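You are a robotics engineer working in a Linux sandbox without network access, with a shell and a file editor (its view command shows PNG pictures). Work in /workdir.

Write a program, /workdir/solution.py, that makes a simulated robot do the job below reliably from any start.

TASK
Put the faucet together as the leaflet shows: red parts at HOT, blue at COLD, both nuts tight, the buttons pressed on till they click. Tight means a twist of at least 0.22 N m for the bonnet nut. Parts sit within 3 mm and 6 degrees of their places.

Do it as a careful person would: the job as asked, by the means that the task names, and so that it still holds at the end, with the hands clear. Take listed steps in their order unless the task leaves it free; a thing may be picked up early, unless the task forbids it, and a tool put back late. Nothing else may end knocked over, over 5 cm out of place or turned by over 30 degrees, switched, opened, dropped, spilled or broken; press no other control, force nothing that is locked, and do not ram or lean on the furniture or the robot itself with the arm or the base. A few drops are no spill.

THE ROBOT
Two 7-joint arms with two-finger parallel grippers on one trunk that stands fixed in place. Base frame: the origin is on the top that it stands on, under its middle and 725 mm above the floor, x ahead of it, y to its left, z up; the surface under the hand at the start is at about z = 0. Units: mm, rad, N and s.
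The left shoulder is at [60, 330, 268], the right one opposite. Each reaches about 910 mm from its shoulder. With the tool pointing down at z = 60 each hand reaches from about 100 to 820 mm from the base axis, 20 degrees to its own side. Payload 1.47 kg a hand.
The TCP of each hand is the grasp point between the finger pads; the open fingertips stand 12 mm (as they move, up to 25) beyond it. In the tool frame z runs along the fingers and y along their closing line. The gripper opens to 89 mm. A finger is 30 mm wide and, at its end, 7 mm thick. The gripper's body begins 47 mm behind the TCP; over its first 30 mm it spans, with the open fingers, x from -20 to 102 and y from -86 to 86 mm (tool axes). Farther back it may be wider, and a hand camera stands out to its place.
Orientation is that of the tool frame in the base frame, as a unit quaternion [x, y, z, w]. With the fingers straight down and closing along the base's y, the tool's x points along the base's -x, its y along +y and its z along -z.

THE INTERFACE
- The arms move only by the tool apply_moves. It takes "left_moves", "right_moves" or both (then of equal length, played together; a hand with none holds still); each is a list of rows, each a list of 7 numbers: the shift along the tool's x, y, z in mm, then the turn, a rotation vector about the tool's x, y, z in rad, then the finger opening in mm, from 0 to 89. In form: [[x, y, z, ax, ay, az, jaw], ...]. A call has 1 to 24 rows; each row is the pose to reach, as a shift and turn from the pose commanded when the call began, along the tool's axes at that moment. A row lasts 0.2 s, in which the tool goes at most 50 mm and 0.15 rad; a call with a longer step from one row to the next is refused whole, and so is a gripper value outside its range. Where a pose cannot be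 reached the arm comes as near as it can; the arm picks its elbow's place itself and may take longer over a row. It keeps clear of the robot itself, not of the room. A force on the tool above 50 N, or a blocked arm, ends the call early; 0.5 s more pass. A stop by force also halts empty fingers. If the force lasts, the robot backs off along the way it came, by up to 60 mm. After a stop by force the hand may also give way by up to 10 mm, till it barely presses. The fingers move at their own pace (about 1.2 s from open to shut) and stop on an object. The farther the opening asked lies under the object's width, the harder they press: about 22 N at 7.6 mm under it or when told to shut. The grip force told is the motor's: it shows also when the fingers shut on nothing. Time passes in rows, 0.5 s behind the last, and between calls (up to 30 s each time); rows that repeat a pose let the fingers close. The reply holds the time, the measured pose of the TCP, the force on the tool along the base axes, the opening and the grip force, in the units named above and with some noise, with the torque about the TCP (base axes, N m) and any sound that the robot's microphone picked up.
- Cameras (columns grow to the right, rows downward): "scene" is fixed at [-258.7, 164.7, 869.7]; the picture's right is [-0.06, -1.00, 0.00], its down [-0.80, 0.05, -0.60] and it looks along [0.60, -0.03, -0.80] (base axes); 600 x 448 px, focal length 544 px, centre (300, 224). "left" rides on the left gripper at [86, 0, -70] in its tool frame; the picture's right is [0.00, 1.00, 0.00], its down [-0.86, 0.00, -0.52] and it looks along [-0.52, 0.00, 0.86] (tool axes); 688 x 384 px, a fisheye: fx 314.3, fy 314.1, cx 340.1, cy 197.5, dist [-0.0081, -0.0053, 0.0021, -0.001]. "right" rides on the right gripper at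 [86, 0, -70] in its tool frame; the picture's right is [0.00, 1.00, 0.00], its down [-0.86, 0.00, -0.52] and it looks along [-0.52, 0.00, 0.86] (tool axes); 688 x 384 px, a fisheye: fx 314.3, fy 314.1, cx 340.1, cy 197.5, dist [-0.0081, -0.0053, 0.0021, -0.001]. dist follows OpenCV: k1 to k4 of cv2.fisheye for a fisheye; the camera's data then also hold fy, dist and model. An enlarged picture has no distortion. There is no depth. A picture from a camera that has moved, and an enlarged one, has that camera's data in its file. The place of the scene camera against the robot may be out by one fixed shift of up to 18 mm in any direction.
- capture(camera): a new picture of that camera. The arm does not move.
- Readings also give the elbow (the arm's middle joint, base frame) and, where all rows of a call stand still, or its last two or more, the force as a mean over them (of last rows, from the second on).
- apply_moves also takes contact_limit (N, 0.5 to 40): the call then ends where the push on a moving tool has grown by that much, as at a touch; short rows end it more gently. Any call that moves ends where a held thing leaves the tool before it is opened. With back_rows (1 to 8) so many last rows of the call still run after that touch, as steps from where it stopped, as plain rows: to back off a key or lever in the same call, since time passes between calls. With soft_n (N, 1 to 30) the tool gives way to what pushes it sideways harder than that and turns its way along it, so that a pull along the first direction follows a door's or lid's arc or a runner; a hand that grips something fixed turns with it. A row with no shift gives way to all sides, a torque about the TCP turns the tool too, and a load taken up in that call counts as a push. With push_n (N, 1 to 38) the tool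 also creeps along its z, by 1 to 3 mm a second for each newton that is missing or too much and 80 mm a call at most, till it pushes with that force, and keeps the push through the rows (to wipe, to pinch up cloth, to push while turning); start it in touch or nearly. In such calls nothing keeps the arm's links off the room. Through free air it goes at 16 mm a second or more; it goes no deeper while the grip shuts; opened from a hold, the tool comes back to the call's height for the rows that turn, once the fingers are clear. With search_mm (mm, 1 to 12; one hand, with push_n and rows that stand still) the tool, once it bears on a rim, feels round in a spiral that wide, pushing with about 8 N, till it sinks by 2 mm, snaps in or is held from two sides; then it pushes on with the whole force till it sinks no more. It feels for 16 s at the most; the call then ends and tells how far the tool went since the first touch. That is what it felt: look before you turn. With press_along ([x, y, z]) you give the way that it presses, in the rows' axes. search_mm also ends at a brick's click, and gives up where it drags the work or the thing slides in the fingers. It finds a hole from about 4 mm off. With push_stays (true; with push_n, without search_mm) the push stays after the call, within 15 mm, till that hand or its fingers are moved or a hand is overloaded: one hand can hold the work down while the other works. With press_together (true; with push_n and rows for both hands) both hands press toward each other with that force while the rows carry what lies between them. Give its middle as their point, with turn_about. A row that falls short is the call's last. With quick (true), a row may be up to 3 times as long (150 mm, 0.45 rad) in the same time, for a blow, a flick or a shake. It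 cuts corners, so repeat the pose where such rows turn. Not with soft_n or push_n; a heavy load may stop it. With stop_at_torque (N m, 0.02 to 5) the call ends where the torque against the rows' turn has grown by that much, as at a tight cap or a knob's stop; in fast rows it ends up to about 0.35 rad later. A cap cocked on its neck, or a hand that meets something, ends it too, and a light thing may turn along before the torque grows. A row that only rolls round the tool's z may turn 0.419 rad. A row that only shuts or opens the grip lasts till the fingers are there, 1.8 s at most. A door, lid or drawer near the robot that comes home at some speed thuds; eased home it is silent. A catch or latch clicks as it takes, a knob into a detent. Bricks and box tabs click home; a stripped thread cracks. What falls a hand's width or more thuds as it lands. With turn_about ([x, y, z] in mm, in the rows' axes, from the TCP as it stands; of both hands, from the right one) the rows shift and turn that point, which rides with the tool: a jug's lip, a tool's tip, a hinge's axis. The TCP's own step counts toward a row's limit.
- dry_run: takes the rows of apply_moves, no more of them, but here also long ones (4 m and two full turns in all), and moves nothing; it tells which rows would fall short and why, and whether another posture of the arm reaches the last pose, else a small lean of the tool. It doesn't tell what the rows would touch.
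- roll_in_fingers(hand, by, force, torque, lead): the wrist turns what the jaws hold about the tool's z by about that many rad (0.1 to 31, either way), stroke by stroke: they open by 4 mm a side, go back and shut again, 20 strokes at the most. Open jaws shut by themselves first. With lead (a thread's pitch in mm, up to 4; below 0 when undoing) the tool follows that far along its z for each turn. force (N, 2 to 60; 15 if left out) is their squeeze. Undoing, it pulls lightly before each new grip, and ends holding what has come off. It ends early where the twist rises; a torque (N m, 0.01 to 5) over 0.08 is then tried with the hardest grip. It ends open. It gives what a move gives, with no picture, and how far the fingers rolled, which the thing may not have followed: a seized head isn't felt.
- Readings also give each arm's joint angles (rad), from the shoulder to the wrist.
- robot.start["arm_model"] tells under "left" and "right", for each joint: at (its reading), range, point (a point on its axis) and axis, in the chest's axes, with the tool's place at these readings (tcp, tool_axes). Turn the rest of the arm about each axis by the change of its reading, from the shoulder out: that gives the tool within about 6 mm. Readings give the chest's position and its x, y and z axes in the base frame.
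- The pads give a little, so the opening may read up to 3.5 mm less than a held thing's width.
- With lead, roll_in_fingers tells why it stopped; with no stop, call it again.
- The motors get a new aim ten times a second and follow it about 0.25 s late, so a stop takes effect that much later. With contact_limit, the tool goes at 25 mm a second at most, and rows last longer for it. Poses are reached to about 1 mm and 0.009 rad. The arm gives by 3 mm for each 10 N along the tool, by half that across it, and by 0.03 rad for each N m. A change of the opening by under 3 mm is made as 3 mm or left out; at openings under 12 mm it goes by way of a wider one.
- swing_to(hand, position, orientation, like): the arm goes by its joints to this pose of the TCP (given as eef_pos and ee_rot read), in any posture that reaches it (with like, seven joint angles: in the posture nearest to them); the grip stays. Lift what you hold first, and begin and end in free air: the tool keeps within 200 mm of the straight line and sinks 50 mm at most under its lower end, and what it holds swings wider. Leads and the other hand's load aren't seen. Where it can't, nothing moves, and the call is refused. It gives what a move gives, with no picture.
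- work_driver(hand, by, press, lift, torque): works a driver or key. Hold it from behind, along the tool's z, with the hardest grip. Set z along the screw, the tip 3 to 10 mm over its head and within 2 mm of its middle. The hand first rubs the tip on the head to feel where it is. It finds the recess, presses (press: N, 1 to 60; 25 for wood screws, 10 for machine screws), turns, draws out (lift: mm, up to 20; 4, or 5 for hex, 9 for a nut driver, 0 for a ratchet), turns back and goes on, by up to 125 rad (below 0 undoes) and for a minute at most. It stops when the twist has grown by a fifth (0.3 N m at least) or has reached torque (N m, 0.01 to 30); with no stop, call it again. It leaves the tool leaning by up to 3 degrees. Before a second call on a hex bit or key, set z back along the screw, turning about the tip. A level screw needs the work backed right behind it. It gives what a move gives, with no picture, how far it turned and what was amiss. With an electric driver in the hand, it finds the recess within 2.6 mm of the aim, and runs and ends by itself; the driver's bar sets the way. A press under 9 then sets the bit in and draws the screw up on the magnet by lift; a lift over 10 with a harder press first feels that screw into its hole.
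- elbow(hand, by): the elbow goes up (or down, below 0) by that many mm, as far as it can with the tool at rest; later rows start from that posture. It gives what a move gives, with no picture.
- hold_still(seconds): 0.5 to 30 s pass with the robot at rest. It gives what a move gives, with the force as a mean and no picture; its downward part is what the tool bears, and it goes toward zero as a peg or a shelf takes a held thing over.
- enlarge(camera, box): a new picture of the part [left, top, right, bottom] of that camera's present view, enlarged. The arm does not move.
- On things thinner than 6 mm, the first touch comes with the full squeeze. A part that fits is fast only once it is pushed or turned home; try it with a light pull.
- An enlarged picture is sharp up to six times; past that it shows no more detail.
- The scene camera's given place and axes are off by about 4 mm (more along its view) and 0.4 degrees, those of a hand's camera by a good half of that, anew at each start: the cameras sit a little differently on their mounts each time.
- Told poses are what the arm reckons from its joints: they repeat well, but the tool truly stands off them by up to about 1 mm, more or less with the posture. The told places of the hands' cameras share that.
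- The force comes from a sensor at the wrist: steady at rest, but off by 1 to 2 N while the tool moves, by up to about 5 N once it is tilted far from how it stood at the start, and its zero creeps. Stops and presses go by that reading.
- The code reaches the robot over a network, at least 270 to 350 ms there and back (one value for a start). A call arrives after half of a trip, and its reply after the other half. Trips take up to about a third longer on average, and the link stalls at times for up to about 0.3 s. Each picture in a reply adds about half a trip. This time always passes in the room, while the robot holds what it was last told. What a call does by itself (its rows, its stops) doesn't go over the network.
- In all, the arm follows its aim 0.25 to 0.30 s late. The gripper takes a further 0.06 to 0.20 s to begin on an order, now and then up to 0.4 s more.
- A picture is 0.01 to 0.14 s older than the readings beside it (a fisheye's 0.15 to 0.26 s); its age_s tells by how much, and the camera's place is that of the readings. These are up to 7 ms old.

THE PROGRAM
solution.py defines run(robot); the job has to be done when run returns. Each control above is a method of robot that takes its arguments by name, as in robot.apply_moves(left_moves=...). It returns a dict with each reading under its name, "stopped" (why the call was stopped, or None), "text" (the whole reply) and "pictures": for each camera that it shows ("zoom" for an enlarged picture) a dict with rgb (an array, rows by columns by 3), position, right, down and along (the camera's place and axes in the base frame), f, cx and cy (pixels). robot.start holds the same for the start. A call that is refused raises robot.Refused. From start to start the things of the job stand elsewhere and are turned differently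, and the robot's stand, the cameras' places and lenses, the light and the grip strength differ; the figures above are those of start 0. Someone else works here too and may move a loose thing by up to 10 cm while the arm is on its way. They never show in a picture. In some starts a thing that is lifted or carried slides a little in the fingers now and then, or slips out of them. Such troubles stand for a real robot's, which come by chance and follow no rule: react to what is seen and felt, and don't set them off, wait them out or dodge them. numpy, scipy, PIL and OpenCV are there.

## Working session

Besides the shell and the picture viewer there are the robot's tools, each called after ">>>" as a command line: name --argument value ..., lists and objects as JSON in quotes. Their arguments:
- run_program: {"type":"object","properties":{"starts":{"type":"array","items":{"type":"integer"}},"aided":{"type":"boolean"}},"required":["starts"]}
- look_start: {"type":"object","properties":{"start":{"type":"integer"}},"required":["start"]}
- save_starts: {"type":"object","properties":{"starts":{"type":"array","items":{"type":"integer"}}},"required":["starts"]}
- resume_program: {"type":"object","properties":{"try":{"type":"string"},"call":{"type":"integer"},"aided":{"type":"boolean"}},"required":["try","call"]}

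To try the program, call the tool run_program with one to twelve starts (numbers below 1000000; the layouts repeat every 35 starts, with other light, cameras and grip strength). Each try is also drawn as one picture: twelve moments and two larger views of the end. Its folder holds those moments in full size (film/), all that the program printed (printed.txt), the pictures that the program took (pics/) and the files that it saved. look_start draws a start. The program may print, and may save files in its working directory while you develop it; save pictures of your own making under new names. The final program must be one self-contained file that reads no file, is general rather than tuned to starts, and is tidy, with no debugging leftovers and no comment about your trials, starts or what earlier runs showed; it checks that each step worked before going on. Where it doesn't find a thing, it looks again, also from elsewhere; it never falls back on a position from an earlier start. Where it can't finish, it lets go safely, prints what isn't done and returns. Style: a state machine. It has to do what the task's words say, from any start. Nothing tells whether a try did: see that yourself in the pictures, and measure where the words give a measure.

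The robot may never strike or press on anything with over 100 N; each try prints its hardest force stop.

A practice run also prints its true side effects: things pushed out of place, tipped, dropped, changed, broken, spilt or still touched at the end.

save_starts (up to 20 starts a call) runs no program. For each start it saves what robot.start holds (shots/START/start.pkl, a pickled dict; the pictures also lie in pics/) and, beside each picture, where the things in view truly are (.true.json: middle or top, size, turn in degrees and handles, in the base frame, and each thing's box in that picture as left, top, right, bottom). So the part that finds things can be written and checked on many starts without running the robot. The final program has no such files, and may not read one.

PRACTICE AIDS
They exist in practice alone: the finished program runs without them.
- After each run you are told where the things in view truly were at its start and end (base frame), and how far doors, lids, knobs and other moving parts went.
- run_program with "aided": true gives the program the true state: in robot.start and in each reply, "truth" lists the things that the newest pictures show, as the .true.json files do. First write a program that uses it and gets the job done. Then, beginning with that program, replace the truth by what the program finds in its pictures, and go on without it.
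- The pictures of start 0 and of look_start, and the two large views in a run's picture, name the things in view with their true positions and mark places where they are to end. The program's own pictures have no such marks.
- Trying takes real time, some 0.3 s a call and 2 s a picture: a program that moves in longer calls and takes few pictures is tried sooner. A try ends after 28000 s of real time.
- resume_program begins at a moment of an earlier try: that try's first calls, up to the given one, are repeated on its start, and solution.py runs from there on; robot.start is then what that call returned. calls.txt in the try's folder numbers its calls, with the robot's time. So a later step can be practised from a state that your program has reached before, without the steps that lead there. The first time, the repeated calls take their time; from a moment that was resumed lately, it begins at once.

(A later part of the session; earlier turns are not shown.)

```bash
cd /workdir/dev; cat p7_bench.py; cat p8_plan.py
```

```text
# --------------------------------------------------------------------------
# What is known of the bench
# --------------------------------------------------------------------------

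class Kind:
    """How a kind of part is gripped, and the heights of its foot on the way to its place.

    There are count of them in each colour.
    grip and floor are heights on the part: the pads' middle, and the lowest place for the fingertips.
    Let go at a tilt of up to tipping, it falls upright. It enters its place at entry, comes to rest at
    rest and ends at home, turned by one of spins against the faucet. There the fingertips can feel its
    top when they are open by straddle. Holds are further points, each with its width, by which it can
    be got out of a tight spot."""

    def __init__(self, name, count, *, grip, floor, tipping, entry, rest, home, spins, straddle=0, holds=()):
        self.name, self.shape, self.count = name, SHAPES[name], count
        self.grip, self.floor, self.tipping, self.holds = grip, floor, tipping, holds
        self.entry, self.rest, self.home, self.spins, self.straddle = entry, rest, home, spins, straddle
        self.gripped = self.shape.points if name == "handle" else self.shape.pieces[-1][1]


STEM_TOP = 125.0
CARTRIDGE = Kind("cartridge", 1, grip=60, floor=42, tipping=0.06, holds=[(5 * UP, 20)],
                 entry=SEAT_TOP, rest=56.2, home=56.2, spins=(QUARTER, -QUARTER))
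NUT = Kind("nut", 2, grip=7, floor=2, tipping=0.7,
           entry=STEM_TOP, rest=76.8, home=72.6, spins=around(4), straddle=27)
HANDLE = Kind("handle", 2, grip=15, floor=2, tipping=0.35, holds=[(knob, 13.8) for knob in circle(29, 15, around(4))],
              entry=STEM_TOP, rest=96, home=96, spins=around(4), straddle=15)
BUTTON = Kind("button", 1, grip=6, floor=2, tipping=0.55,
              entry=STEM_TOP, rest=120.8, home=120, spins=around(24))
ROD = Kind("rod", 1, grip=76, floor=45, tipping=0, holds=[(z * UP, 4.2) for z in (45, 25, 5)],
           entry=TUBE_TOP, rest=56, home=56, spins=around(12))
KINDS = (CARTRIDGE, NUT, HANDLE, BUTTON, ROD)


class Part:
    """Ground is the height of the top that a part lies over, and level that of its own lowest point.

    Merit tells how well it has been made out; a mounted part sits at its place on the faucet, but not home."""

    def __init__(self, kind, paint, pose, ground=0.0, sleeved=False):
        self.kind, self.paint, self.pose, self.ground, self.level = kind, paint, pose, ground, ground
        self.looks = SHAPES["rod in sleeve"] if sleeved else kind.shape
        self.lettered = self.has_room = self.mounted = self.doubted = False
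        self.merit = 0.0

    def __str__(self):
        return f"{self.paint or ''} {self.kind.name}".strip()

    def middle(self):
        return self.pose.world(self.kind.shape.middle)

    def upright(self):
        return self.pose.tilt() < 0.2

    def engaged(self):
        """Whether it sits in or on its place, short of home."""
        return self.mounted and self.level < self.kind.home + 12

    def level_axis(self):
        """Whether it stands on its foot or on its head."""
        return math.sin(self.pose.tilt()) < 0.2

    def solids(self, margin):
        pieces = [self.pose.world(points) for _, points in self.kind.shape.pieces]
        if self.kind is HANDLE and self.level_axis():
            frame, top = Frame(at_height(self.pose.origin, 0), bearing(self.pose.axes[:, 0])), np.vstack(pieces)[:, 2].max()
            return [Solid(frame, (0, 0), half, top + 1, radius + margin)
                    for half, radius in (((0, 0), 12), ((22, 0), 7), ((0, 22), 7))]
        return [column(p.mean(0), np.linalg.norm((p - p.mean(0))[:, :2], axis=1).max() + margin, p[:, 2].max() + 1)
                for p in ([np.vstack(pieces)] if self.kind is HANDLE else pieces[-3:])]


class Step:
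    """One part to be put in place, on the HOT or COLD side or (the rod) between them."""

    def __init__(self, kind, side, label):
        self.kind, self.side, self.label = kind, side, label
        self.paint = {"HOT": "red", "COLD": "blue"}[label] if kind in (CARTRIDGE, BUTTON) else None
        self.setbacks, self.searches, self.regrips, self.shunned = 0, 0, 0, []

    def __str__(self):
        return f"{self.paint or ''} {self.kind.name} at {self.label}".strip()

    def place(self, faucet, z):
        return faucet.world([0 if self.side else ROD_BEHIND, self.side * SEAT_OFFSET, z])

    def result(self, faucet):
        return Part(self.kind, self.paint, Pose(self.place(faucet, self.kind.home), faucet.axes))

    def takes(self, part):
        return part.kind is self.kind and part.paint == self.paint

    def shuns(self, part):
        """Whether an earlier go at this spot has failed, and the part has been found there anew since."""
        return any(grasp.part is not part and apart(grasp.part.middle(), part.middle()) < 8 for grasp in self.shunned)


class Bench:
    def __init__(self, faucet, leaflet, block, looks):
        self.faucet, self.leaflet, self.block = faucet, leaflet, block
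        self.loose, self.placed, self.strangers, self.used = [], [], [], []
        self.rod_in_sleeve, self.allowance = True, 10
        self.back = faucet.local(leaflet.world([[-LEAFLET_HALF[0], side * LEAFLET_HALF[1], 0] for side in (1, -1)]))[:, 0].min()
        self.points = np.dstack([*np.meshgrid(GRID_X, GRID_Y, indexing="ij"), np.zeros((len(GRID_X), len(GRID_Y)))])
        table = plan_view(looks, lambda look: look.table, 0.0, np.nanmax)
        gaps = Room(self.furniture() + self.wall()).distances(self.points.reshape(-1, 3)).reshape(table.shape)
        self.bare = (table > 0.5) & (gaps > 0)
        self.open_ground = (gaps > 8) & (GRID_X[:, None] > -60)
        self.unseen = self.open_ground.copy()

    def board(self):
        return Solid(self.faucet, BOARD_MIDDLE, np.add(BOARD_HALF, 1), BOARD_TOP)

    def wooden(self):
        return [self.board(), Solid(self.block, (0, 0), np.add(BLOCK_HALF, 4), BLOCK_TOP)]

    def stand(self, margin):
        return Solid(self.leaflet, (0, 0), np.add(LEAFLET_HALF, margin), LEAFLET_TOP + margin, lean=LEAFLET_LEAN)

    def wall(self):
        return [Solid(self.faucet, (self.back - 1000, 0), (1000, 3000), 3000)]

    def furniture(self):
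        return TRUNK + self.wooden() + [self.stand(self.allowance)] + faucet_solids(self.faucet)

    def solids(self):
        sleeve = [column(self.block.world([*BLOCK_ROD, 0]), 12, 41)]
        placed = [solid for part in self.placed for solid in part.solids(0.5)]
        return self.furniture() + self.wall() + sleeve + self.strangers + placed

    def closeup(self, arm, point, half, paint):
        """An enlarged view of the surroundings of a point."""
        view = arm.view(arm.enlarge(point, half))
        known = [solid for part in self.placed for solid in part.solids(2)]
        known += [column(self.faucet.world([0, side * SEAT_OFFSET, 0]), 17, SEAT_TOP, 66) for side in (1, -1)]
        known = Room(known + [self.stand(6)]).shade(view) & (arm.held is None)
        screens = Room(self.wooden() + faucet_solids(self.faucet))
        return Closeup(view, paint, arm.fingers_in(view), Room(self.wooden()).shade(view), known, screens)

    def levels(self, view, pixel):
        """The places at which a thing at this pixel may lie: on the table, the board or the block."""
        tops = [Room([solid]) for solid in self.wooden()]
        places = [at_height(view.on_level(pixel, level + 10), level) for level in (0.0, BOARD_TOP, BLOCK_TOP)]
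        found = [place for place, top in zip(places[1:], tops) if top.distances([place - 5 * UP])[0] < 0]
        return found + [places[0]] * bool(Room(self.wooden()).distances([places[0]])[0] > -15)

    def bears(self, part):
        """Whether the part lies on the top that it is taken to lie on, and not inside the wood."""
        middle = part.middle()
        if part.ground == 0:
            return Room(self.wooden()).distances([middle])[0] > -4
        return Room(self.wooden()).distances([at_height(middle, part.ground - 8)])[0] < 4

    def tops(self):
        """Spots that cover the top of the board, and spots that cover that of the block."""
        return ([self.faucet.world([x, y, BOARD_TOP]) for x in (62, -12) for y in (0, 76, -76)],
                [self.block.world([x, 0, BLOCK_TOP]) for x in (35, -35)])

    def note_rod(self):
        looks = SHAPES["rod in sleeve"]
        pose = looks.resting(np.eye(3), self.block.world([*BLOCK_ROD, BLOCK_TOP]))
        self.loose.append(Part(ROD, None, pose, BLOCK_TOP, sleeved=True))

    def enter(self, part):
        """Lists a loose part in place of whatever was made out less well at that spot."""
        rivals = [other for other in self.loose if other.paint == part.paint and apart(other.middle(), part.middle()) < 24]
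        if all(other.doubted or other.merit < part.merit for other in rivals):
            self.loose = [other for other in self.loose if other not in rivals] + [part]
            note("found", part, part.middle(), round(math.degrees(part.pose.tilt())))  #dev

    def missing(self, kind, paint):
        """How many such parts have yet to be found."""
        return kind.count - sum(part.kind is kind and part.paint == paint for part in self.loose + self.placed)

    def stock(self, step):
        """The loose parts to choose from for a step: one that is in its way, or else the best made out."""
        parts = sorted(filter(step.takes, self.loose), key=lambda part: -part.merit)
        return [part for part in parts if part.mounted] or parts[:len(parts) + self.missing(step.kind, step.paint)]

    def note_stranger(self, view, pixel):
        """Keeps the hand away from a thing of unknown height that shows at a pixel."""
        if Room(self.furniture()).distances([view.on_level(pixel, 0.0)])[0] > 50 and len(self.strangers) < 24:
            self.strangers += [column(view.on_level(pixel, z), 35, z + 25) for z in (40, 105, 170)]

    def free_places(self, room, shoulder, hint):
        """Bare spots of the table within easy reach: the roomiest, least used and nearest to the hint first."""
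        spots = self.points[::5, ::5][ndimage.binary_erosion(self.bare, iterations=12)[::5, ::5]]
        gaps = np.minimum(room.distances(spots + 5 * UP), room.distances(spots + 90 * UP))
        cost = 0.5 * np.linalg.norm(spots[:, :2] - hint[:2], axis=1) + 5 * np.maximum(110 - gaps, 0)
        cost += 3 * np.maximum(np.abs(np.linalg.norm(spots[:, :2] - shoulder[:2], axis=1) - 460) - 110, 0)
        cost += 3 * np.maximum(200 - spots[:, 0], 0)
        cost += sum(60 * (np.linalg.norm(spots - spot, axis=1) < 110) for spot in self.used)
        places = []
        for spot in spots[np.argsort(cost)]:
            if len(places) < 8 and all(apart(spot, place) > 70 for place in places):
                places.append(spot)
        return places

    def spot(self, look, feet):
        """Pixels of blobs that may be loose parts, each with the (kind, paint) that it could be and its area."""
        view = look.view
        never = Room(TRUNK + feet + [self.stand(6)]).shade(view)
        faucet = Room(faucet_solids(self.faucet) + [s for part in self.placed for s in part.solids(3)] + [
            Solid(self.faucet, (LABEL_AHEAD, side * SEAT_OFFSET), np.add(LABEL_HALF, 4), BOARD_TOP, bottom=BOARD_TOP)
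            for side in (1, -1)] + [column(self.block.world([*BLOCK_ROD, 0]), 16, 85, BLOCK_TOP)]).shade(view)
        wood = cv2.dilate(Room(self.wooden()).shade(view).astype(np.uint8), np.ones((5, 5))) > 0
        close, wide = (cv2.medianBlur(np.clip(80 * look.value, 0, 255).astype(np.uint8), size) / 80 for size in (31, 71))
        odd = (np.abs(look.value - close) > 0.3 * close) & look.seen & ~wood
        classes = [(look.red, 50, [(CARTRIDGE, "red"), (BUTTON, "red")]),
                   (look.blue, 50, [(CARTRIDGE, "blue"), (BUTTON, "blue")]),
                   (look.brass, 200, [(NUT, None)]),
                   (look.white & ~wood & (look.value > np.minimum(1.2 * wide, 1.9)), 200, [(HANDLE, None), (NUT, None)])]
        if not self.rod_in_sleeve:
            classes.append((odd, 40, [(ROD, None)]))
        blobs = []
        for mask, least, kinds in classes:
            mask = cv2.morphologyEx((mask & ~never & ~faucet).astype(np.uint8), cv2.MORPH_CLOSE, np.ones((5, 5)))
            count, _, stats, pixels = cv2.connectedComponentsWithStats(mask)
            for (_, _, width, height, area), pixel in zip(stats[1:], pixels[1:]):
                place = view.on_level(pixel, 10.0)
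                scale = view.scale(place)
                if (least < area / scale ** 2 < 6000 and max(width, height) / scale < 120 and view.shows(pixel, 8)
                        and view.rays(pixel)[2] < -0.55 and self.faucet.local(place)[0] > self.back):
                    blobs.append((pixel, kinds, area / scale ** 2))
        pixels = view.project(self.points)
        shown = sample((look.seen & ~never & ~faucet & ~wood).astype(np.uint8), pixels) > 0
        self.unseen &= ~(shown & view.shows(pixels, 20) & (unit(self.points - view.position)[..., 2] < -0.65))
        return blobs

    def knows(self, view, pixel):
        for part in (part for part in self.loose if not part.doubted):
            ends = view.project(part.pose.world(np.linspace(0, part.kind.shape.height, 6)[:, None] * UP))
            if np.linalg.norm(ends - pixel, axis=1).min() < (part.kind.shape.radius + 7) * view.scale(part.pose.origin):
                return True
        return False

    def next_sight(self, hint, spread):
        """The middle of the likeliest ground that hasn't been seen, or None."""
        weight = np.exp(-np.sum((self.points[..., :2] - hint[:2]) ** 2, -1) / spread ** 2) + 0.01 * near(self.faucet.origin, 600)
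        gain = ndimage.gaussian_filter(self.unseen * weight, 15) * self.unseen
        if gain.max() < 0.002:
            return None
        place = self.points[np.unravel_index(np.argmax(gain), gain.shape)]
        self.unseen &= ~near(place, 40)
        return place


# --------------------------------------------------------------------------
# Moving the arms through the room
# --------------------------------------------------------------------------

CRUISE, HOVER = 180.0, 150.0


def lowest(tool, width):
    """The height of the hand's lowest point; the body counts as lower than it is."""
    heights = tool.world(hand_points(round(width)))[:, 2]
    return min(heights.min(), heights[-len(HAND_BODY):].min() - 5)


def fits(arm, room, tool, width, gap):
    """The arm's clearance with the tool at a pose, or None if it is under the gap or the pose is out of reach."""
    if room.distances(tool.world(hand_points(round(width)))).min() < gap:
        return None
    joints = arm.posture(tool)
    clearance = None if joints is None else arm.clearance(room, joints, width)
    return clearance if clearance is not None and clearance >= gap else None


def waypoints(arm, goal):
    """Poses in free air through which a way to the goal may lead."""
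< truncated lines 273-405 >
...     if not self.reach(arm, goal):
            raise Setback(f"there is no clear way for the {arm.name} arm")

    def rise(self, arm, height):
        """Lifts the hand straight up till it and its load are at the height, or as far as there is room."""
        low = arm.aim.world(arm.load())[:, 2].min() if arm.held else lowest(arm.aim, arm.width)
        room = self.room()
        gap = min(2.0, arm.clearance(room, arm.joints, arm.width) - 2)
        for share in (1.0, 0.7, 0.4) if height > low + 3 else ():
            goal = arm.aim.moved(share * (height - low) * UP)
            if all(fits(arm, room, pose, arm.width, gap) is not None for pose in arm.way(goal)):
                arm.go(goal, step=25)
                return

    def vantages(self, place, preferred):
        """Yields arms with poses of their tools from which their cameras have a wide view of the place."""
        room, options, given = self.room(), [], []
        for arm in self.arms:
            outward = bearing(place - arm.chain.shoulder)
            for yaw, lean, distance in itertools.product(outward + around(8), (0.0, 0.3, 0.55), (340, 430)):
                axes = pointing_down(yaw, LOOK_DOWN + lean)
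                origin = place - distance * axes @ arm.mount.axes[:, 2] - axes @ arm.mount.origin
                cost = 3 * lean + distance / 200 + 0.1 * abs(wrap(yaw - outward)) + 0.3 * (arm is not preferred)
                options.append((cost + self.trespass(arm, origin) / 20, arm, Pose(origin, axes)))
        for _, arm, tool in sorted(options, key=lambda option: option[0]):
            eye = tool.world(arm.mount.origin)
            if all(np.linalg.norm(eye - other) > 120 for other in given) and fits(arm, room, tool, 89, 30):
                given.append(eye)
                yield arm, tool

    def trespass(self, arm, point):
        """A cost for working close to the other arm's shoulder."""
        return 0.25 * max(0.0, 280 - apart(point, self.other(arm).chain.shoulder))


# --------------------------------------------------------------------------
# Choosing grips
# --------------------------------------------------------------------------

LOOK_DOWN = math.radians(31.2)
PLAY = 11.0


def lie_of(part):
    """The yaw to which a part's grips refer."""
    x, y, z = part.pose.axes.T
    if part.level_axis():
        return bearing(x)
    return bearing(min(x, y, key=lambda arm: abs(arm[2])) if part.kind is HANDLE and abs(z[2]) > 0.7 else z)


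class Grasp:
    """A way to take a part: the hand's yaw against the part, its pitch and its shift across the pads.

    It grips the part where it is meant to be gripped, from end to end, or at one of its further holds.
    The fingertips reach beyond the gripped point by bite."""

    def __init__(self, arm, part, yaw, pitch, shift, hold=None):
        self.arm, self.part, self.pitch, self.shift, self.hold = arm, part, pitch, shift, hold
        kind, axes = part.kind, pointing_down(lie_of(part) + yaw, pitch)
        self.lengthwise = abs(axes[:, 1] @ part.pose.axes[:, 2]) > 0.5
        point, points = (kind.shape.middle, kind.shape.points) if self.lengthwise else (kind.grip * UP, kind.gripped)
        self.point, self.width = hold or (point, float(np.ptp(part.pose.world(points) @ axes[:, 1])))
        self.opening = float(np.clip(self.width + PLAY, 22, 89))
        middle = part.pose.world(self.point) + shift * axes[:, 0]
        floor = part.pose.origin[2] + kind.floor if part.upright() else part.level + 1.6
        self.bite = min(15 if part.upright() else 7, (middle[2] - 15 * abs(axes[2, 0]) - floor) / -axes[2, 2])
        self.tool = Pose(middle + (self.bite - max(tip_depth(self.width), tip_depth(self.opening))) * axes[:, 2], axes)
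        self.hover = self.gap = None

    def renewed(self):
        """The like grip on the part as it is now known to lie."""
        yaw = yaw_of(self.tool.axes) - lie_of(self.part)
        if not self.part.level_axis() or self.part.kind.shape.period:
            yaw -= wrap(yaw, QUARTER)
        spot = self.tool.world(tip_depth(self.width) * UP)
        holds = self.part.kind.holds if self.hold else ()
        hold = min(holds, key=lambda hold: np.linalg.norm(self.part.pose.world(hold[0]) - spot), default=None)
        return Grasp(self.arm, self.part, yaw, self.pitch, self.shift, hold)

    def sound(self):
        """Whether the pads get a hold of the part, and of no wider piece of it than the one meant."""
        kind = self.part.kind
        x, y, z = self.tool.local(self.part.pose.world(kind.shape.points)).T
        between = y[(np.abs(x) < 16.5) & (z < tip_depth(self.width) + 1)]
        if kind is CARTRIDGE and np.any(np.abs(between) > self.width / 2 + 1.5):
            return False
        return self.bite > 0.5 and not (self.lengthwise and kind is ROD)

    def direct(self):
        """Whether the part can go to its place in this grip."""
        if self.part.kind is ROD:
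            return not self.hold and self.part.pose.axes[:, 2] @ self.tool.axes[:, 2] < -0.7
        return not self.hold and self.part.upright() and self.pitch == 0 and self.shift == 0

    def in_hand(self, tool):
        """The part's pose in the tool's frame once the pads have squared it."""
        pose = tool.inverse().carrying(self.part.pose)
        point, axis = pose.world(self.point), pose.axes[:, 2]
        if not self.lengthwise:
            pose = pose.turned(np.cross(axis, unit(axis * [1, 0, 1])), point)
            if self.part.kind is not HANDLE and not self.part.lettered:
                pose = pose.turned(wrap(bearing(pose.axes[1]), QUARTER) * pose.axes[:, 2], point)
        return pose.moved([0, -point[1], 0])

    def approach(self, room, least):
        """Finds a straight way in from free air that keeps at least that gap; tells whether there is one."""
        self.hover, self.gap = None, fits(self.arm, room, self.tool, self.opening, least)
        if self.gap is None or lowest(self.tool, self.width) < self.part.ground + 1.2:
            return False
        start, self.gap = self.gap, least
        load = self.part.pose.world(self.part.kind.shape.points[::3])
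        for lean in dict.fromkeys((self.pitch / 2, self.pitch, 0.0, self.pitch + 0.35, self.pitch - 0.35)):
            back, gap = -pointing_down(yaw_of(self.tool.axes), lean)[:, 2], start
            drawn, lifted = (min(room.distances(load + z * way).min() for z in (10, 25, 45, 70)) for way in (back, UP))
            for distance in range(22, 200, 22) if drawn >= min(lifted, 5) - 0.5 else ():
                pose = self.tool.moved(distance * back)
                gap = min(gap, fits(self.arm, room, pose, self.opening, self.gap) or -np.inf)
                if gap <= self.gap:
                    break
                if distance > 150 or distance > 60 and room.distances(pose.world(hand_points(round(self.opening)))).min() > 20:
                    self.hover, self.gap = pose, gap
                    break
            if self.hover is not None and (self.gap > min(start - 1, 6) or self.part.level > 0):
                break
        return self.hover is not None


def grasps(arm, part):
    yaws = around(24 if part.level_axis() and not part.kind.shape.period else 4)
    if part.engaged() or part.looks is not part.kind.shape:
        slants = [(0, 0)]
    elif part.upright():
        slants = itertools.product((0, 8, -8, 15, -15, 30, -30, 45, 60), (0, 7, -7, 11, -11))
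    else:
        slants = itertools.product(range(-35, 70, 5), (0, 6, -6, 11, -11))
    options = [Grasp(arm, part, yaw, math.radians(pitch), shift) for pitch, shift in slants for yaw in yaws]
    for hold, pitch, yaw in itertools.product(part.kind.holds, (0, 0.12, -0.12, 0.25, -0.25), yaws):
        outward = unit(part.pose.axes @ (hold[0] - part.kind.shape.middle))
        if abs(outward @ heading(lie_of(part) + yaw)) > 0.8 and not part.mounted:
            options.append(Grasp(arm, part, yaw, pitch, 0, hold))
    return [grasp for grasp in options if grasp.sound()]


def attitudes(part, in_hand, width, leeway=1.0):
    """Ways to set a held part down at the origin, as (cost, tool's pose), the best first.

    The hand turns it about the closing line: upright, or so far that it falls upright; from its
    head onto its side; or not at all. Where the hand would meet the table, the part has a way to fall;
    leeway is a factor on how far it may."""
    kind, axis, closing = part.kind, part.pose.axes[:, 2], part.pose.axes @ in_hand.axes[1]
    tilt = math.atan2(np.cross(UP, axis) @ closing, axis[2])
    goals = [(tilt, 60)]
    if abs(axis @ closing) < 0.5:
        goals += [(share * kind.tipping, 8 * abs(share)) for share in (0, 0.5, -0.5, 1, -1) if kind.tipping]
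        goals += [(side * (QUARTER + extra), 30 + 60 * extra) for side in (1, -1) for extra in (0, 0.15)
                  if abs(tilt) > 2.2 or kind is ROD and part.upright()]
    options, limit = [], leeway * (2 if kind is CARTRIDGE else 7)
    for goal, cost in goals:
        tool = kind.shape.resting(turn((goal - tilt) * closing) @ part.pose.axes, np.zeros(3)).carrying(in_hand.inverse())
        fall = max(0.0, 1.5 - lowest(tool, width))
        if tool.axes[2, 2] < -0.1:
            options.append((cost + 1.5 * fall + 80 * (fall > limit), tool.moved(fall * UP)))
    return sorted(options, key=lambda option: option[0])


class Planner:
    """Finds grips that lead on to the part's place, or to a spot on the table where it can be gripped anew."""

    def __init__(self, mover):
        self.mover, self.bench = mover, mover.bench

    def best_grasp(self, parts, step, busy_arm, least, extra=()):
        """The handiest grip on one of the parts; without a step, one for moving it aside."""
        options = []
        for part, arm in itertools.product(parts, self.mover.arms):
            room, place = self.mover.room(part, extra), part.pose.origin
            base = 3 * (arm is not busy_arm) + 40 * (not part.upright()) + self.mover.trespass(arm, place)
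            base += 0.01 * abs(apart(place, arm.chain.shoulder) - 430)
            for grasp in grasps(arm, part):
                cost = base + 30 * (not grasp.direct()) + 12 * abs(grasp.pitch) + 0.3 * abs(grasp.shift)
                cost += 2 * max(0.0, 4 - grasp.bite) + 10 * grasp.lengthwise + 20 * bool(grasp.hold)
                cost += 1.5 * abs(wrap(yaw_of(grasp.tool.axes) - bearing(place - arm.chain.shoulder)))
                cost += sum(20 + 30 * (failed.tool.angle_to(grasp.tool) < 0.4)
                            for failed in (step.shunned if step else ())
                            if failed.arm is arm and failed.tool.distance_to(grasp.tool) < 60)
                options.append((cost, grasp, room))
        best, lowest_cost = None, np.inf
        for cost, grasp, room in sorted(options, key=lambda option: option[0]):
            if cost >= lowest_cost:
                break
            ways = [] if step and grasp.direct() else attitudes(grasp.part, grasp.in_hand(grasp.tool), grasp.width)
            cost += ways[0][0] if ways else 0
            if cost < lowest_cost and grasp.approach(room, least):
                cost += 40 * math.exp(-grasp.gap / 5)
                if cost < lowest_cost and self.leads_on(grasp, step):
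                    best, lowest_cost = grasp, cost
        note("grasp", best and (best.arm.name, str(best.part), best.tool.origin, np.degrees([yaw_of(best.tool.axes), best.pitch]), best.shift, round(float(best.gap), 1), round(float(best.bite), 1), round(float(lowest_cost))))  #dev
        return best

    def leads_on(self, grasp, step):
        hold = grasp.arm, grasp.part, grasp.in_hand(grasp.tool), grasp.width
        if step and grasp.direct():
            return self.placing(*hold, step) is not None
        return any(self.resting_places(*hold, choosy=True))

    def placing(self, arm, part, in_hand, width, step):
        """The part's pose at its place that suits the arm best, or None.

        The rod shows best from the spout's side, where the faucet isn't behind it."""
        kind, room, options = part.kind, self.mover.room(part), []
        for turned in (0.0, math.pi)[:1 + (part.paint == "red")] if part.lettered else kind.spins:
            goal = Pose(step.place(arm.faucet, kind.rest), spin(arm.faucet.yaw + turned))
            tool = goal.carrying(in_hand.inverse())
            gap = fits(arm, room, tool, width + PLAY, 0.5)
            if gap is not None and fits(arm, room, tool.moved((HOVER - kind.rest) * UP), width, 10) is not None:
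                wrist = abs(wrap(yaw_of(tool.axes) - bearing(tool.origin - arm.chain.shoulder)))
                backdrop = (kind is ROD) * abs(wrap(yaw_of(tool.axes) - arm.faucet.yaw))
                options.append((8 * math.exp(-gap / 5) + (2 if kind is NUT else 0.5) * wrist + backdrop, goal))
        return min(options, key=lambda option: option[0])[1] if options else None

    def resting_places(self, arm, part, in_hand, width, choosy=False):
        """Yields poses of the tool that set the part down on bare table; if choosy, only in the best ways.

        A part that is left lying gets, if it can, a place and a direction that suit the slanting grip to come."""
        room, ways = self.mover.room(part), attitudes(part, in_hand, width, 1.0 if choosy else 1.7)
        places = self.bench.free_places(room, arm.chain.shoulder, part.middle())
        tools = [tool for cost, tool in ways if cost <= ways[0][0] + 10 or not choosy]
        sense, slant = (-1, 0.9) if part.kind is ROD else (1, -0.55)
        for tool, ahead, place in itertools.product(tools, (True, False), places):
            axis, outward = sense * tool.axes @ in_hand.axes[:, 2], bearing(place - arm.chain.shoulder)
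            lying = abs(axis[2]) < 0.5
            for yaw in outward + np.array(sorted(wrap(around(8)), key=abs)):
                turned = tool.turned((yaw - (bearing(axis) if lying else yaw_of(tool.axes))) * UP, np.zeros(3)).moved(place)
                poses = [turned, turned.moved(60 * UP)]
                poses += [Pose(place + 35 * UP, pointing_down(yaw, slant))] * (ahead and bool(lying))
                if all(fits(arm, room, pose, width + PLAY, 12) is not None for pose in poses):
                    yield turned
                    break

    def hemmed_in(self, steps):
        """A loose part that the hand could hardly get at once the steps before its own are done, or None."""
        faucet = self.bench.faucet
        for part in self.bench.loose:
            before = list(itertools.takewhile(lambda step, part=part: not step.takes(part), steps))
            if not part.has_room and 0 < len(before) < len(steps) and apart(part.pose.origin, faucet.origin) < 190:
                part.has_room = True
                solids = [solid for step in before for solid in step.result(faucet).solids(0.5)]
                if self.best_grasp([part], None, None, 5.0, solids) is None:
                    return part
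        return None
```

```bash
cd /workdir; f(){ sed 's/\["\(right\|left\) joints.*//' | cut -c1-260; }; grep -n -A70 "INJECTED SLACK" runs/019_start113/log.txt | f | head -150
```

```text
308: 297.2 INJECTED SLACK
309- 297.2 STATE check nut at HOT
310- 297.2 move left [481.3  156.   168.38] 58.50 {}
311- 298.7    -> [480.9 155.7 169. ] yaw 222.8 w 58.50 f [0.3, 0.2, -0.5] Tz 0.00 q3 0.32  
312- 298.7 TRUTH expected [481.17 155.64  79.75] yaw 134.7 [('red cartridge', [482.0, 156.0, 91.0], -135.0, 0), ('bonnet nut', [482.0, 156.0, 79.0], -164.0, 0)]
313- 298.7 move left [481.3  156.   168.38] 27 {}
314- 301.1    -> [480.9 155.6 168.6] yaw 222.8 w 26.40 f [0.4, 0.1, -0.7] Tz 0.01 q3 0.32  
315- 301.1 move left [481.17 155.64 171.68] 27 {}
316- 302.3    -> [480.8 155.9 171.6] yaw 222.8 w 26.40 f [0.3, 0.1, -0.7] Tz 0.00 q3 0.32  
317- 302.3 move left [481.17 155.64 107.68] 27 {'contact_limit': 3}
318- 306.7    -> [481.5 155.4 111.7] yaw 222.8 w 26.70 f [0.2, 0.6, 0.6] Tz 0.00 q3 0.31 stopped in row 17 (left hand): the force on the tool changed by as much as was asked; the commanded pose now lies on the row's line, as far along as the tool go 
319- 306.7 check nut felt 0.02
320- 306.7 move left [481.5  155.4  212.85] 27 {}
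321- 308.6    -> [481.  155.4 212.6] yaw 222.8 w 26.40 f [0.8, 0.3, -0.8] Tz 0.00 q3 0.31  
322- 308.6 STATE loosen nut at HOT
323- 308.6 move left [481.5  155.4  212.85] 49.60 {}
324- 310.2    -> [481.  155.4 212.5] yaw 222.8 w 49.50 f [0.6, 0.0, -0.7] Tz 0.00 q3 0.31  
325- 310.2 move left [481.23 155.6  118.41] 49.60 {'contact_limit': 6}
326- 316.0    -> [480.7 156.3 118.5] yaw 222.8 w 49.50 f [0.3, 0.2, -0.5] Tz 0.01 q3 0.31  
327- 316.0 move left [481.17 155.64  98.73] 49.60 {'contact_limit': 6}
328- 318.0    -> [480.9 156.1  98. ] yaw 222.8 w 49.50 f [0.4, 0.3, -0.3] Tz 0.00 q3 0.31  
329- 380.4    -> [481.2 156.1 101.6] yaw 133.5 w 57.30 f [0.4, 0.5, -0.4] Tz 0.00 q3 -0.04  ['fingers rolled: -14.155', 'strokes: 6']
330- 380.4 turned None | ['fingers rolled: -14.155']
331- 438.8    -> [481.  156.4 109.4] yaw 133.0 w 38.70 f [0.3, 0.4, -0.7] Tz 0.00 q3 -0.01 it has come off its thread and is still held ['fingers rolled: -10.472', 'strokes: 6']
332- 438.8 turned it has come off its thread and is still held | ['fingers rolled: -10.472']
333- 438.8 move left [481.  156.4 109.4] 49.70 {}
334- 440.3    -> [481.3 156.6 110.2] yaw 133.0 w 49.20 f [0.3, 0.3, -0.2] Tz 0.00 q3 -0.01  
335- 440.3 SETBACK the nut at HOT didn't get tight
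336- 440.3 STATE recover nut at HOT
337- 440.3 move left [481.   156.4  122.88] 49.70 {}
338- 441.4    -> [481.3 155.9 123.5] yaw 133.0 w 49.20 f [0.5, 0.3, -0.2] Tz 0.00 q3 -0.01  
339- 441.4 STATE choose nut at HOT
340- 441.4 grasp ('left', 'nut', array([481.17, 155.64, 102.95]), array([-0.34,  0.  ]), 0, 8.8, 5.0, 8)
341- 441.4 STATE pick nut at HOT
342- 441.4 swing left [481.17 155.64 168.95] [-0.34  0.  ]
343- 445.4    -> [481.4 155.9 169. ] yaw -0.3 w 49.20 f [0.2, 0.4, -0.4] Tz 0.00 q3 0.07  
344- 445.4 move left [481.17 155.64 102.95] 49.70 {'contact_limit': 6}
345- 449.3    -> [481.  155.1 103.1] yaw -0.2 w 49.20 f [0.2, 0.5, 0.0] Tz 0.00 q3 0.07  
346- 449.3 move left [481.17 155.64 102.95] 0 {}
347- 451.5    -> [481.3 156.1 103.3] yaw -0.2 w 38.10 f [0.2, 0.6, 0.0] Tz 0.02 q3 0.07  
348- 452.9    -> [481.3 156.1 103.3] yaw -0.1 w 38.10 f [0.3, 0.6, -0.1] Tz 0.03 q3 0.07  
349- 452.9 zoom 34 left [481.47 156.1   84.15]
350- 452.9 gripped 0.91 [ 0.72  0.13 -0.  ]
351- 452.9 move left [481.17 155.64 117.95] 0 {'contact_limit': 12}
352- 455.0    -> [480.  156.  104.1] yaw -0.1 w 37.50 f [0.3, 0.2, -0.4] Tz 0.02 q3 0.07 stopped in row 3 (left hand): the force on the tool changed by as much as was asked; the commanded pose now lies on the row's line, as far along as the tool got 
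353- 455.0 STATE check nut at HOT
354- 455.0 move left [480.  156.  104.1] 48.50 {}
355- 456.5    -> [481.3 156.1 103.9] yaw -0.2 w 48.30 f [0.1, 0.3, -0.1] Tz 0.01 q3 0.07  
356- 456.5 move left [480.   156.   169.75] 48.50 {}
357- 458.2    -> [481.3 156.2 169.9] yaw -0.1 w 48.00 f [0.2, 0.3, -0.3] Tz 0.00 q3 0.07  
358- 458.2 TRUTH expected [481.17 155.64  83.95] yaw 134.7 [('red cartridge', [482.0, 156.0, 91.0], -135.0, 0), ('bonnet nut', [482.0, 156.0, 84.0], 120.0, 0)]
359- 458.2 move left [480.   156.   169.75] 27 {}
360- 460.3    -> [481.4 156.2 169.7] yaw -0.1 w 27.30 f [0.1, 0.6, -0.4] Tz 0.00 q3 0.07  
361- 460.3 move left [481.17 155.64 171.63] 27 {}
362- 461.4    -> [482.6 155.7 172. ] yaw -0.2 w 27.30 f [0.4, 0.3, -0.4] Tz 0.00 q3 0.07  
363- 461.4 move left [481.17 155.64 107.63] 27 {'contact_limit': 3}
364- 465.4    -> [482.3 155.8 116.2] yaw -0.1 w 27.30 f [0.1, 0.8, 0.6] Tz 0.01 q3 0.07 stopped in row 15 (left hand): the force on the tool changed by as much as was asked; the commanded pose now lies on the row's line, as far along as the tool go 
365- 465.4 check nut felt 4.57
366- 465.4 move left [482.3  155.8  212.87] 27 {}
367- 467.2    -> [482.5 155.2 213.5] yaw -0.1 w 27.30 f [0.5, 0.3, 0.0] Tz 0.00 q3 0.08  
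368- 467.2 STATE loosen nut at HOT
369- 467.2 move left [482.3  155.8  212.87] 49.60 {}
370- 468.9    -> [482.5 155.4 212.8] yaw -0.1 w 49.20 f [0.3, 0.3, -0.1] Tz 0.00 q3 0.08  
371- 468.9 move left [481.33 155.66 118.93] 49.60 {'contact_limit': 6}
372- 474.7    -> [481.6 154.9 118.8] yaw -0.2 w 49.20 f [0.3, 0.3, -0.4] Tz 0.00 q3 0.08  
373- 474.7 move left [481.17 155.64 103.28] 49.60 {'contact_limit': 6}
374- 476.4    -> [481.1 155.1 103. ] yaw -0.2 w 49.20 f [0.3, 0.6, -0.5] Tz 0.01 q3 0.08  
375- 508.3    -> [481.7 155.7 110.9] yaw 128.6 w 38.10 f [0.4, 0.4, -0.8] Tz 0.00 q3 -0.06 it has come off its thread and is still held ['fingers rolled: -5.428', 'strokes: 4']
376- 508.3 turned it has come off its thread and is still held | ['fingers rolled: -5.428']
377- 508.3 move left [481.7 155.7 110.9] 49.10 {}
378- 509.8    -> [481.6 155.7 110.7] yaw 128.6 w 49.50 f [0.5, 0.5, -0.4] Tz 0.00 q3 -0.06  
```

```bash
cd /workdir/dev; sed -n 22,125p p8_plan.py
```

```text
def waypoints(arm, goal):
    """Poses in free air through which a way to the goal may lead."""
    shoulder, poses, twists = arm.chain.shoulder, [], []
    for end in (arm.tool, goal):
        outward, reach = bearing(end.origin - shoulder), apart(end.origin, shoulder)
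        twists.append(wrap(yaw_of(end.axes) - outward))
        poses += [Pose(at_height(shoulder + radius * heading(outward), z), end.axes)
                  for radius in {reach, np.clip(reach, 300, 600)} for z in (240, 310, 430) if z > end.origin[2] + 15]
        poses += [end.moved(z * UP) for z in (45, 90) if arm.held and end.origin[2] + z < 225]
    return poses + [Pose(at_height(shoulder + radius * heading(outward), z), pointing_down(outward + np.mean(twists)))
                    for outward in arm.sign * np.radians(np.arange(-100, 81, 30))
                    for radius, z in ((280, 300), (280, 460), (420, 460), (540, 300))]


class Roadmap:
    """Postures between an arm's present one (the first) and a goal (the last), with the swings that join them.

    The lane is where the hand may be low: at both ends and, with a part in it, straight between them."""

    def __init__(self, arm, room, goal):
        self.arm, self.room, self.load = arm, room, arm.load()
        nodes = [(pose, arm.posture(pose)) for pose in waypoints(arm, goal)]
        self.nodes = [(arm.tool, arm.joints), *(node for node in nodes if node[1] is not None), (goal, arm.posture(goal))]
        self.ends = [(pose, joints, arm.clearance(room, joints, arm.width, self.load))
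                     for pose, joints in (self.nodes[0], self.nodes[-1])]
        self.lane = np.linspace(arm.tool.origin[:2], goal.origin[:2], 20 if arm.held else 2)
        self.floor = min(50, self.lowest(arm.tool) - 5, self.lowest(goal) - 5)
        self.barred = set()

    def lowest(self, tool):
        hand = lowest(tool, self.arm.width)
        return hand if self.load is None else min(hand, tool.world(self.load)[:, 2].min())

    def length(self, a, b):
        return np.abs((self.nodes[a][1] - self.nodes[b][1]) * [1, 1, 1, 1, 0.6, 0.6, 0.3]).max()

    def clear(self, a, b, gap):
        """Whether a swing keeps the gap, and stays high outside the lane."""
        arm, count = self.arm, 2 + int(self.length(a, b) / 0.05)
        for joints in np.linspace(self.nodes[a][1], self.nodes[b][1], count)[1:]:
            tool = arm.links(joints)[1]
            in_lane = np.linalg.norm(self.lane - tool.origin[:2], axis=1).min() < 110
            if self.lowest(tool) < (self.floor if in_lane else CRUISE):
                return False
            slack = min(start - 2 + 60 * np.abs(joints - posture)[:6].max() for _, posture, start in self.ends)
            if arm.clearance(self.room, joints, arm.width, self.load) < min(gap, slack):
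                return False
        return True

    def route(self, first, gap):
        """The numbers of the nodes on the shortest clear way to the goal, or None."""
        last, reached, queue = len(self.nodes) - 1, set(), [(0.0, 0.0, [first])]
        while queue:
            _, cost, path = heapq.heappop(queue)
            if path[-1] in reached or len(path) > 1 and not self.clear(*path[-2:], gap):
                continue
            if path[-1] == last:
                return path
            reached.add(path[-1])
            for node in set(range(1, last + 1)) - reached:
                if (path[-1], node) not in self.barred:
                    total = cost + 0.6 + self.length(path[-1], node)
                    heapq.heappush(queue, (total + (node != last) * (0.6 + self.length(node, last)), total, path + [node]))
        return None


class Mover:
    """Takes one arm at a time about the bench and keeps the other out of its way."""

    def __init__(self, robot, arms, bench):
        self.robot, self.arms, self.bench = robot, arms, bench

    def other(self, arm):
        return self.arms[arm is self.arms[0]]

    def room(self, without=None, extra=()):
        loose = [solid for part in self.bench.loose if part is not without for solid in part.solids(3)]
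        return Room([*self.bench.solids(), *(arm.foot() for arm in self.arms), *loose, *extra])

    def swing_along(self, arm, goal):
        """Tells whether the arm found a way to the goal."""
        other, joints = self.other(arm), arm.posture(goal)
        rival = other.solids(other.joints)
        if joints is None or arm.clearance(Room(rival), joints, arm.width) < -25:
            return False
        roadmap, at = Roadmap(arm, self.room(extra=rival), goal), 0
        while len(roadmap.barred) < 3:
            path = roadmap.route(at, 20) or roadmap.route(at, 6)
            if path is None:
                break
            for node in path[1:]:
                try:
                    arm.swing(*roadmap.nodes[node])
                except self.robot.Refused as refusal:
                    note("refused", str(refusal)[:300])  #dev
                    roadmap.barred.add((at, node))
                    break
                at = node
            else:
                return True
        return False

    def parking_places(self, arm, busy):
```

```bash
cd /workdir; f(){ sed 's/\["\(right\|left\) joints.*//' | cut -c1-300; }; grep -n -B26 -m1 "SETBACK 89.2" runs/019_start115/log.txt | f; echo; grep -n -B30 -A40 -m1 "SETBACK there is no clear way" runs/019_start117/log.txt | f
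```

```text
446- 346.9    -> [ 501.4 -318.5   92.4] yaw -15.1 w 38.10 f [0.2, -0.3, -0.3] Tz 0.01 q3 0.00  
447- 346.9 STATE insert nut at HOT
448- 346.9 swing right [ 501.4 -318.5  182.4] [-15.06   0.16]
449- 348.4    -> [ 501.  -318.4  182.3] yaw -15.1 w 38.10 f [0.2, -0.5, -0.3] Tz 0.01 q3 0.00  
450- 348.4 swing right [ 373.88 -119.21  176.1 ] [-44.96   0.1 ]
451- 350.7    -> [ 373.4 -119.6  176.3] yaw -44.8 w 38.10 f [0.3, -0.3, -0.2] Tz 0.01 q3 0.00  
452- 352.1    -> [ 373.7 -119.   175.9] yaw -44.8 w 38.10 f [0.3, -0.4, -0.3] Tz 0.01 q3 0.00  
453- 352.1 zoom 44 right [ 373.79 -119.84  157.35]
454- 352.1 steady 0.97 [ 0.1  -0.64 -0.  ]
455- 352.1 TRUTH expected [ 374.31 -119.46  157.35] yaw -44.8 [('red cartridge', [374.0, -120.0, 91.0], -45.0, 0), ('bonnet nut', [374.0, -119.0, 157.0], 169.0, 0)]
456- 352.1 carried [ 0.1  -0.64 -0.  ] [0. 0. 0.]
457- 352.1 move right [ 373.66 -118.99  170.7 ] 0 {}
458- 354.4    -> [ 373.7 -119.1  170.4] yaw -44.8 w 38.10 f [0.2, -0.3, -0.1] Tz 0.00 q3 0.01  
459- 354.4 move right [ 373.66 -118.99  103.5 ] 0 {'contact_limit': 4}
460- 360.1    -> [ 373.8 -118.9  103.1] yaw -44.9 w 38.10 f [0.9, -0.8, -1.2] Tz 0.00 q3 0.01  
461- 360.1 move right [ 373.66 -118.99   97.5 ] 0 {'contact_limit': 4}
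462- 361.5    -> [ 373.7 -119.   103.2] yaw -44.8 w 38.10 f [0.1, -1.0, 0.4] Tz 0.01 q3 0.01 stopped in row 3 (right hand): the force on the tool changed by as much as was asked; the commanded pose now lies on the row's line, as far along as the tool go 
463- 361.5 excess 0.70
464- 361.5 STATE tighten nut at HOT
465- 361.5 move right [ 373.7 -119.   103.2] 0 {'push_n': 4}
466- 362.8    -> [ 373.8 -119.   103.2] yaw -44.8 w 38.10 f [-1.7, -2.0, 5.1] Tz 0.03 q3 0.01  
467- 426.9    -> [ 373.9 -119.8   99.1] yaw 245.3 w 57.40 f [0.3, -0.3, -0.1] Tz 0.01 q3 0.34  ['fingers rolled: 16.93', 'strokes: 6']
468- 426.9 turned None | ['fingers rolled: 16.93']
469- 464.0    -> [ 375.2 -118.5  108. ] yaw -0.9 w 89.20 f [0.6, 0.6, 1.5] Tz 0.03 q3 0.27 the force on the tool changed by as much as was asked; the commanded pose is now the measured one ['fingers rolled: 1.955', 'strokes: 2']
470- 464.0 turned the force on the tool changed by as much as was asked; the commanded pose is now the measured one | ['fingers rolled: 1.955']
471- 464.0 move right [ 374.19 -119.51   98.71] 89.20 {'contact_limit': 6}
472: 464.0 SETBACK 89.2 is not a number from 0 to 89

361- 346.5    -> [349.   30.1 171.5] yaw -17.1 w 27.10 f [0.2, 0.2, 0.2] Tz 0.01 q3 0.30  
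362- 346.5 move right [349.6   29.92 107.64] 27 {'contact_limit': 3}
363- 350.8    -> [349.4  30.1 111.4] yaw -17.1 w 27.10 f [0.0, -0.1, 0.9] Tz 0.01 q3 0.29 stopped in row 17 (right hand): the force on the tool changed by as much as was asked; the commanded pose now lies on the row's line, as far along as the tool g 
364- 350.8 check nut felt -0.24
365- 350.8 move right [349.4   30.1  212.82] 27 {}
366- 352.7    -> [348.9  29.7 212.9] yaw -17.1 w 27.10 f [0.4, 0.3, -0.1] Tz 0.01 q3 0.30  
367- 352.7 STATE loosen nut at HOT
368- 352.7 move right [349.4   30.1  212.82] 49.60 {}
369- 354.2    -> [349.1  30.  212.9] yaw -17.1 w 49.20 f [0.1, 0.2, 0.1] Tz 0.00 q3 0.30  
370- 354.2 move right [349.57  29.95 118.18] 49.60 {'contact_limit': 6}
371- 359.9    -> [348.8  30.  118.2] yaw -17.1 w 49.20 f [0.2, 0.3, 0.1] Tz 0.00 q3 0.30  
372- 359.9 move right [349.6   29.92  98.47] 49.60 {'contact_limit': 6}
373- 361.8    -> [349.4  30.4  98.5] yaw -17.1 w 49.20 f [0.2, 0.2, 0.4] Tz 0.01 q3 0.30  
374- 425.0    -> [349.4  29.9 101.4] yaw 237.2 w 57.30 f [0.3, 0.5, 0.3] Tz 0.00 q3 0.81  ['fingers rolled: -13.98', 'strokes: 6']
375- 425.0 turned None | ['fingers rolled: -13.98']
376- 471.4    -> [349.2  29.7 108.1] yaw 247.3 w 37.50 f [0.2, 0.6, -0.5] Tz 0.00 q3 1.25 it has come off its thread and is still held ['fingers rolled: -9.599', 'strokes: 4']
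377- 471.4 turned it has come off its thread and is still held | ['fingers rolled: -9.599']
378- 471.4 move right [349.2  29.7 108.1] 48.50 {}
379- 472.9    -> [349.1  29.6 108. ] yaw 247.3 w 48.10 f [0.3, 0.5, -0.1] Tz 0.00 q3 1.25  
380- 472.9 SETBACK the nut at HOT didn't get tight
381- 472.9 STATE recover nut at HOT
382- 472.9 STATE choose nut at HOT
383- 472.9 grasp ('right', 'nut', array([349.6 ,  29.92, 102.91]), array([15.03,  0.  ]), 0, 9.5, 5.0, 7)
384- 472.9 STATE pick nut at HOT
385- 472.9 swing left [572.1 239.7 480. ] [-10.   0.]
386- 475.4    -> [571.9 239.3 480.2] yaw -10.0 w 0.00 f [-0.2, -0.4, -0.2] Tz 0.01 q3 0.01  
387- 475.4 swing left [531.28 110.24 480.  ] [-25.   0.]
388- 477.7    -> [531.2 111.  480.1] yaw -25.0 w 0.00 f [-0.2, -0.4, -0.1] Tz 0.00 q3 0.10  
389- 477.7 swing left [453.92 260.54 480.  ] [-10.   0.]
390- 480.5    -> [454.4 259.1 479.5] yaw -10.2 w 0.00 f [-0.2, -0.4, -0.2] Tz 0.00 q3 -0.01  
391: 480.5 SETBACK there is no clear way for the right arm
392- 480.5 STATE recover nut at HOT
393- 480.5 STATE choose nut at HOT
394- 480.5 grasp ('left', 'nut', array([349.6 ,  29.92, 102.91]), array([-14.97,   0.  ]), 0, 9.5, 5.0, 10)
395- 480.5 STATE pick nut at HOT
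396- 480.5 move left [453.92 260.54 480.  ] 49.57 {}
397- 483.4    -> [453.8 261.1 479.7] yaw -10.1 w 49.20 f [-0.2, -0.3, -0.1] Tz 0.00 q3 -0.01  
398- 483.4 SETBACK there is no clear way for the left arm
399- 483.4 STATE recover nut at HOT
400- 483.4 STATE choose nut at HOT
401- 483.4 grasp ('left', 'nut', array([349.6 ,  29.92, 102.95]), array([-44.97,   0.  ]), 0, 8.8, 5.0, 27)
402- 483.4 STATE pick nut at HOT
403- 483.4 SETBACK there is no clear way for the left arm
404- 483.4 STATE recover nut at HOT
405- 483.4 STATE choose nut at HOT
406- 483.4 grasp ('right', 'nut', array([349.6 ,  29.92, 102.91]), array([-14.97,   0.  ]), 0, 9.5, 5.0, 31)
407- 483.4 STATE pick nut at HOT
408- 483.4 swing left [572.1 239.7 480. ] [-10.   0.]
409- 488.5    -> [572.2 239.6 479.9] yaw -10.2 w 49.20 f [-0.3, -0.3, -0.5] Tz 0.00 q3 -0.01  
410- 488.5 swing left [531.28 110.24 480.  ] [-25.   0.]
411- 490.1    -> [531.3 110.2 480. ] yaw -25.0 w 49.20 f [-0.2, -0.4, -0.1] Tz 0.00 q3 0.09  
412- 490.1 swing left [453.92 260.54 480.  ] [-10.   0.]
413- 492.9    -> [454.9 259.5 479.5] yaw -10.2 w 49.20 f [-0.2, -0.2, -0.2] Tz 0.00 q3 -0.02  
414- 492.9 swing left [422.52 160.95 480.  ] [-25.   0.]
415- 495.2    -> [422.7 161.4 479.7] yaw -25.0 w 49.20 f [-0.2, -0.3, -0.3] Tz 0.00 q3 0.00  
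416- 495.2 SETBACK there is no clear way for the right arm
417- 495.2 STATE recover nut at HOT
418- 495.2 STATE choose nut at HOT
419- 495.2 grasp ('right', 'nut', array([349.6 ,  29.92, 102.91]), array([165.03,   0.  ]), 0, 9.5, 5.0, 49)
420- 495.2 STATE pick nut at HOT
421- 495.2 swing left [572.1 239.7 480. ] [-10.   0.]
422- 498.1    -> [572.1 239.1 479.9] yaw -10.2 w 49.20 f [-0.5, -0.5, -0.6] Tz 0.00 q3 -0.01  
423- 498.1 swing left [531.28 110.24 480.  ] [-25.   0.]
424- 500.4    -> [531.7 111.6 479.9] yaw -24.8 w 49.20 f [-0.3, -0.4, -0.4] Tz 0.00 q3 0.09  
425- 500.4 swing left [453.92 260.54 480.  ] [-10.   0.]
426- 503.1    -> [454.2 259.9 480.4] yaw -10.2 w 49.20 f [-0.4, -0.4, -0.3] Tz 0.01 q3 -0.03  
427- 503.1 SETBACK there is no clear way for the right arm
428- 503.1 STATE recover nut at HOT
429- 503.1 STATE choose nut at HOT
430- 503.1 grasp ('left', 'nut', array([349.6 ,  29.92, 102.91]), array([15.03,  0.  ]), 0, 9.5, 5.0, 51)
431- 503.1 STATE pick nut at HOT
```

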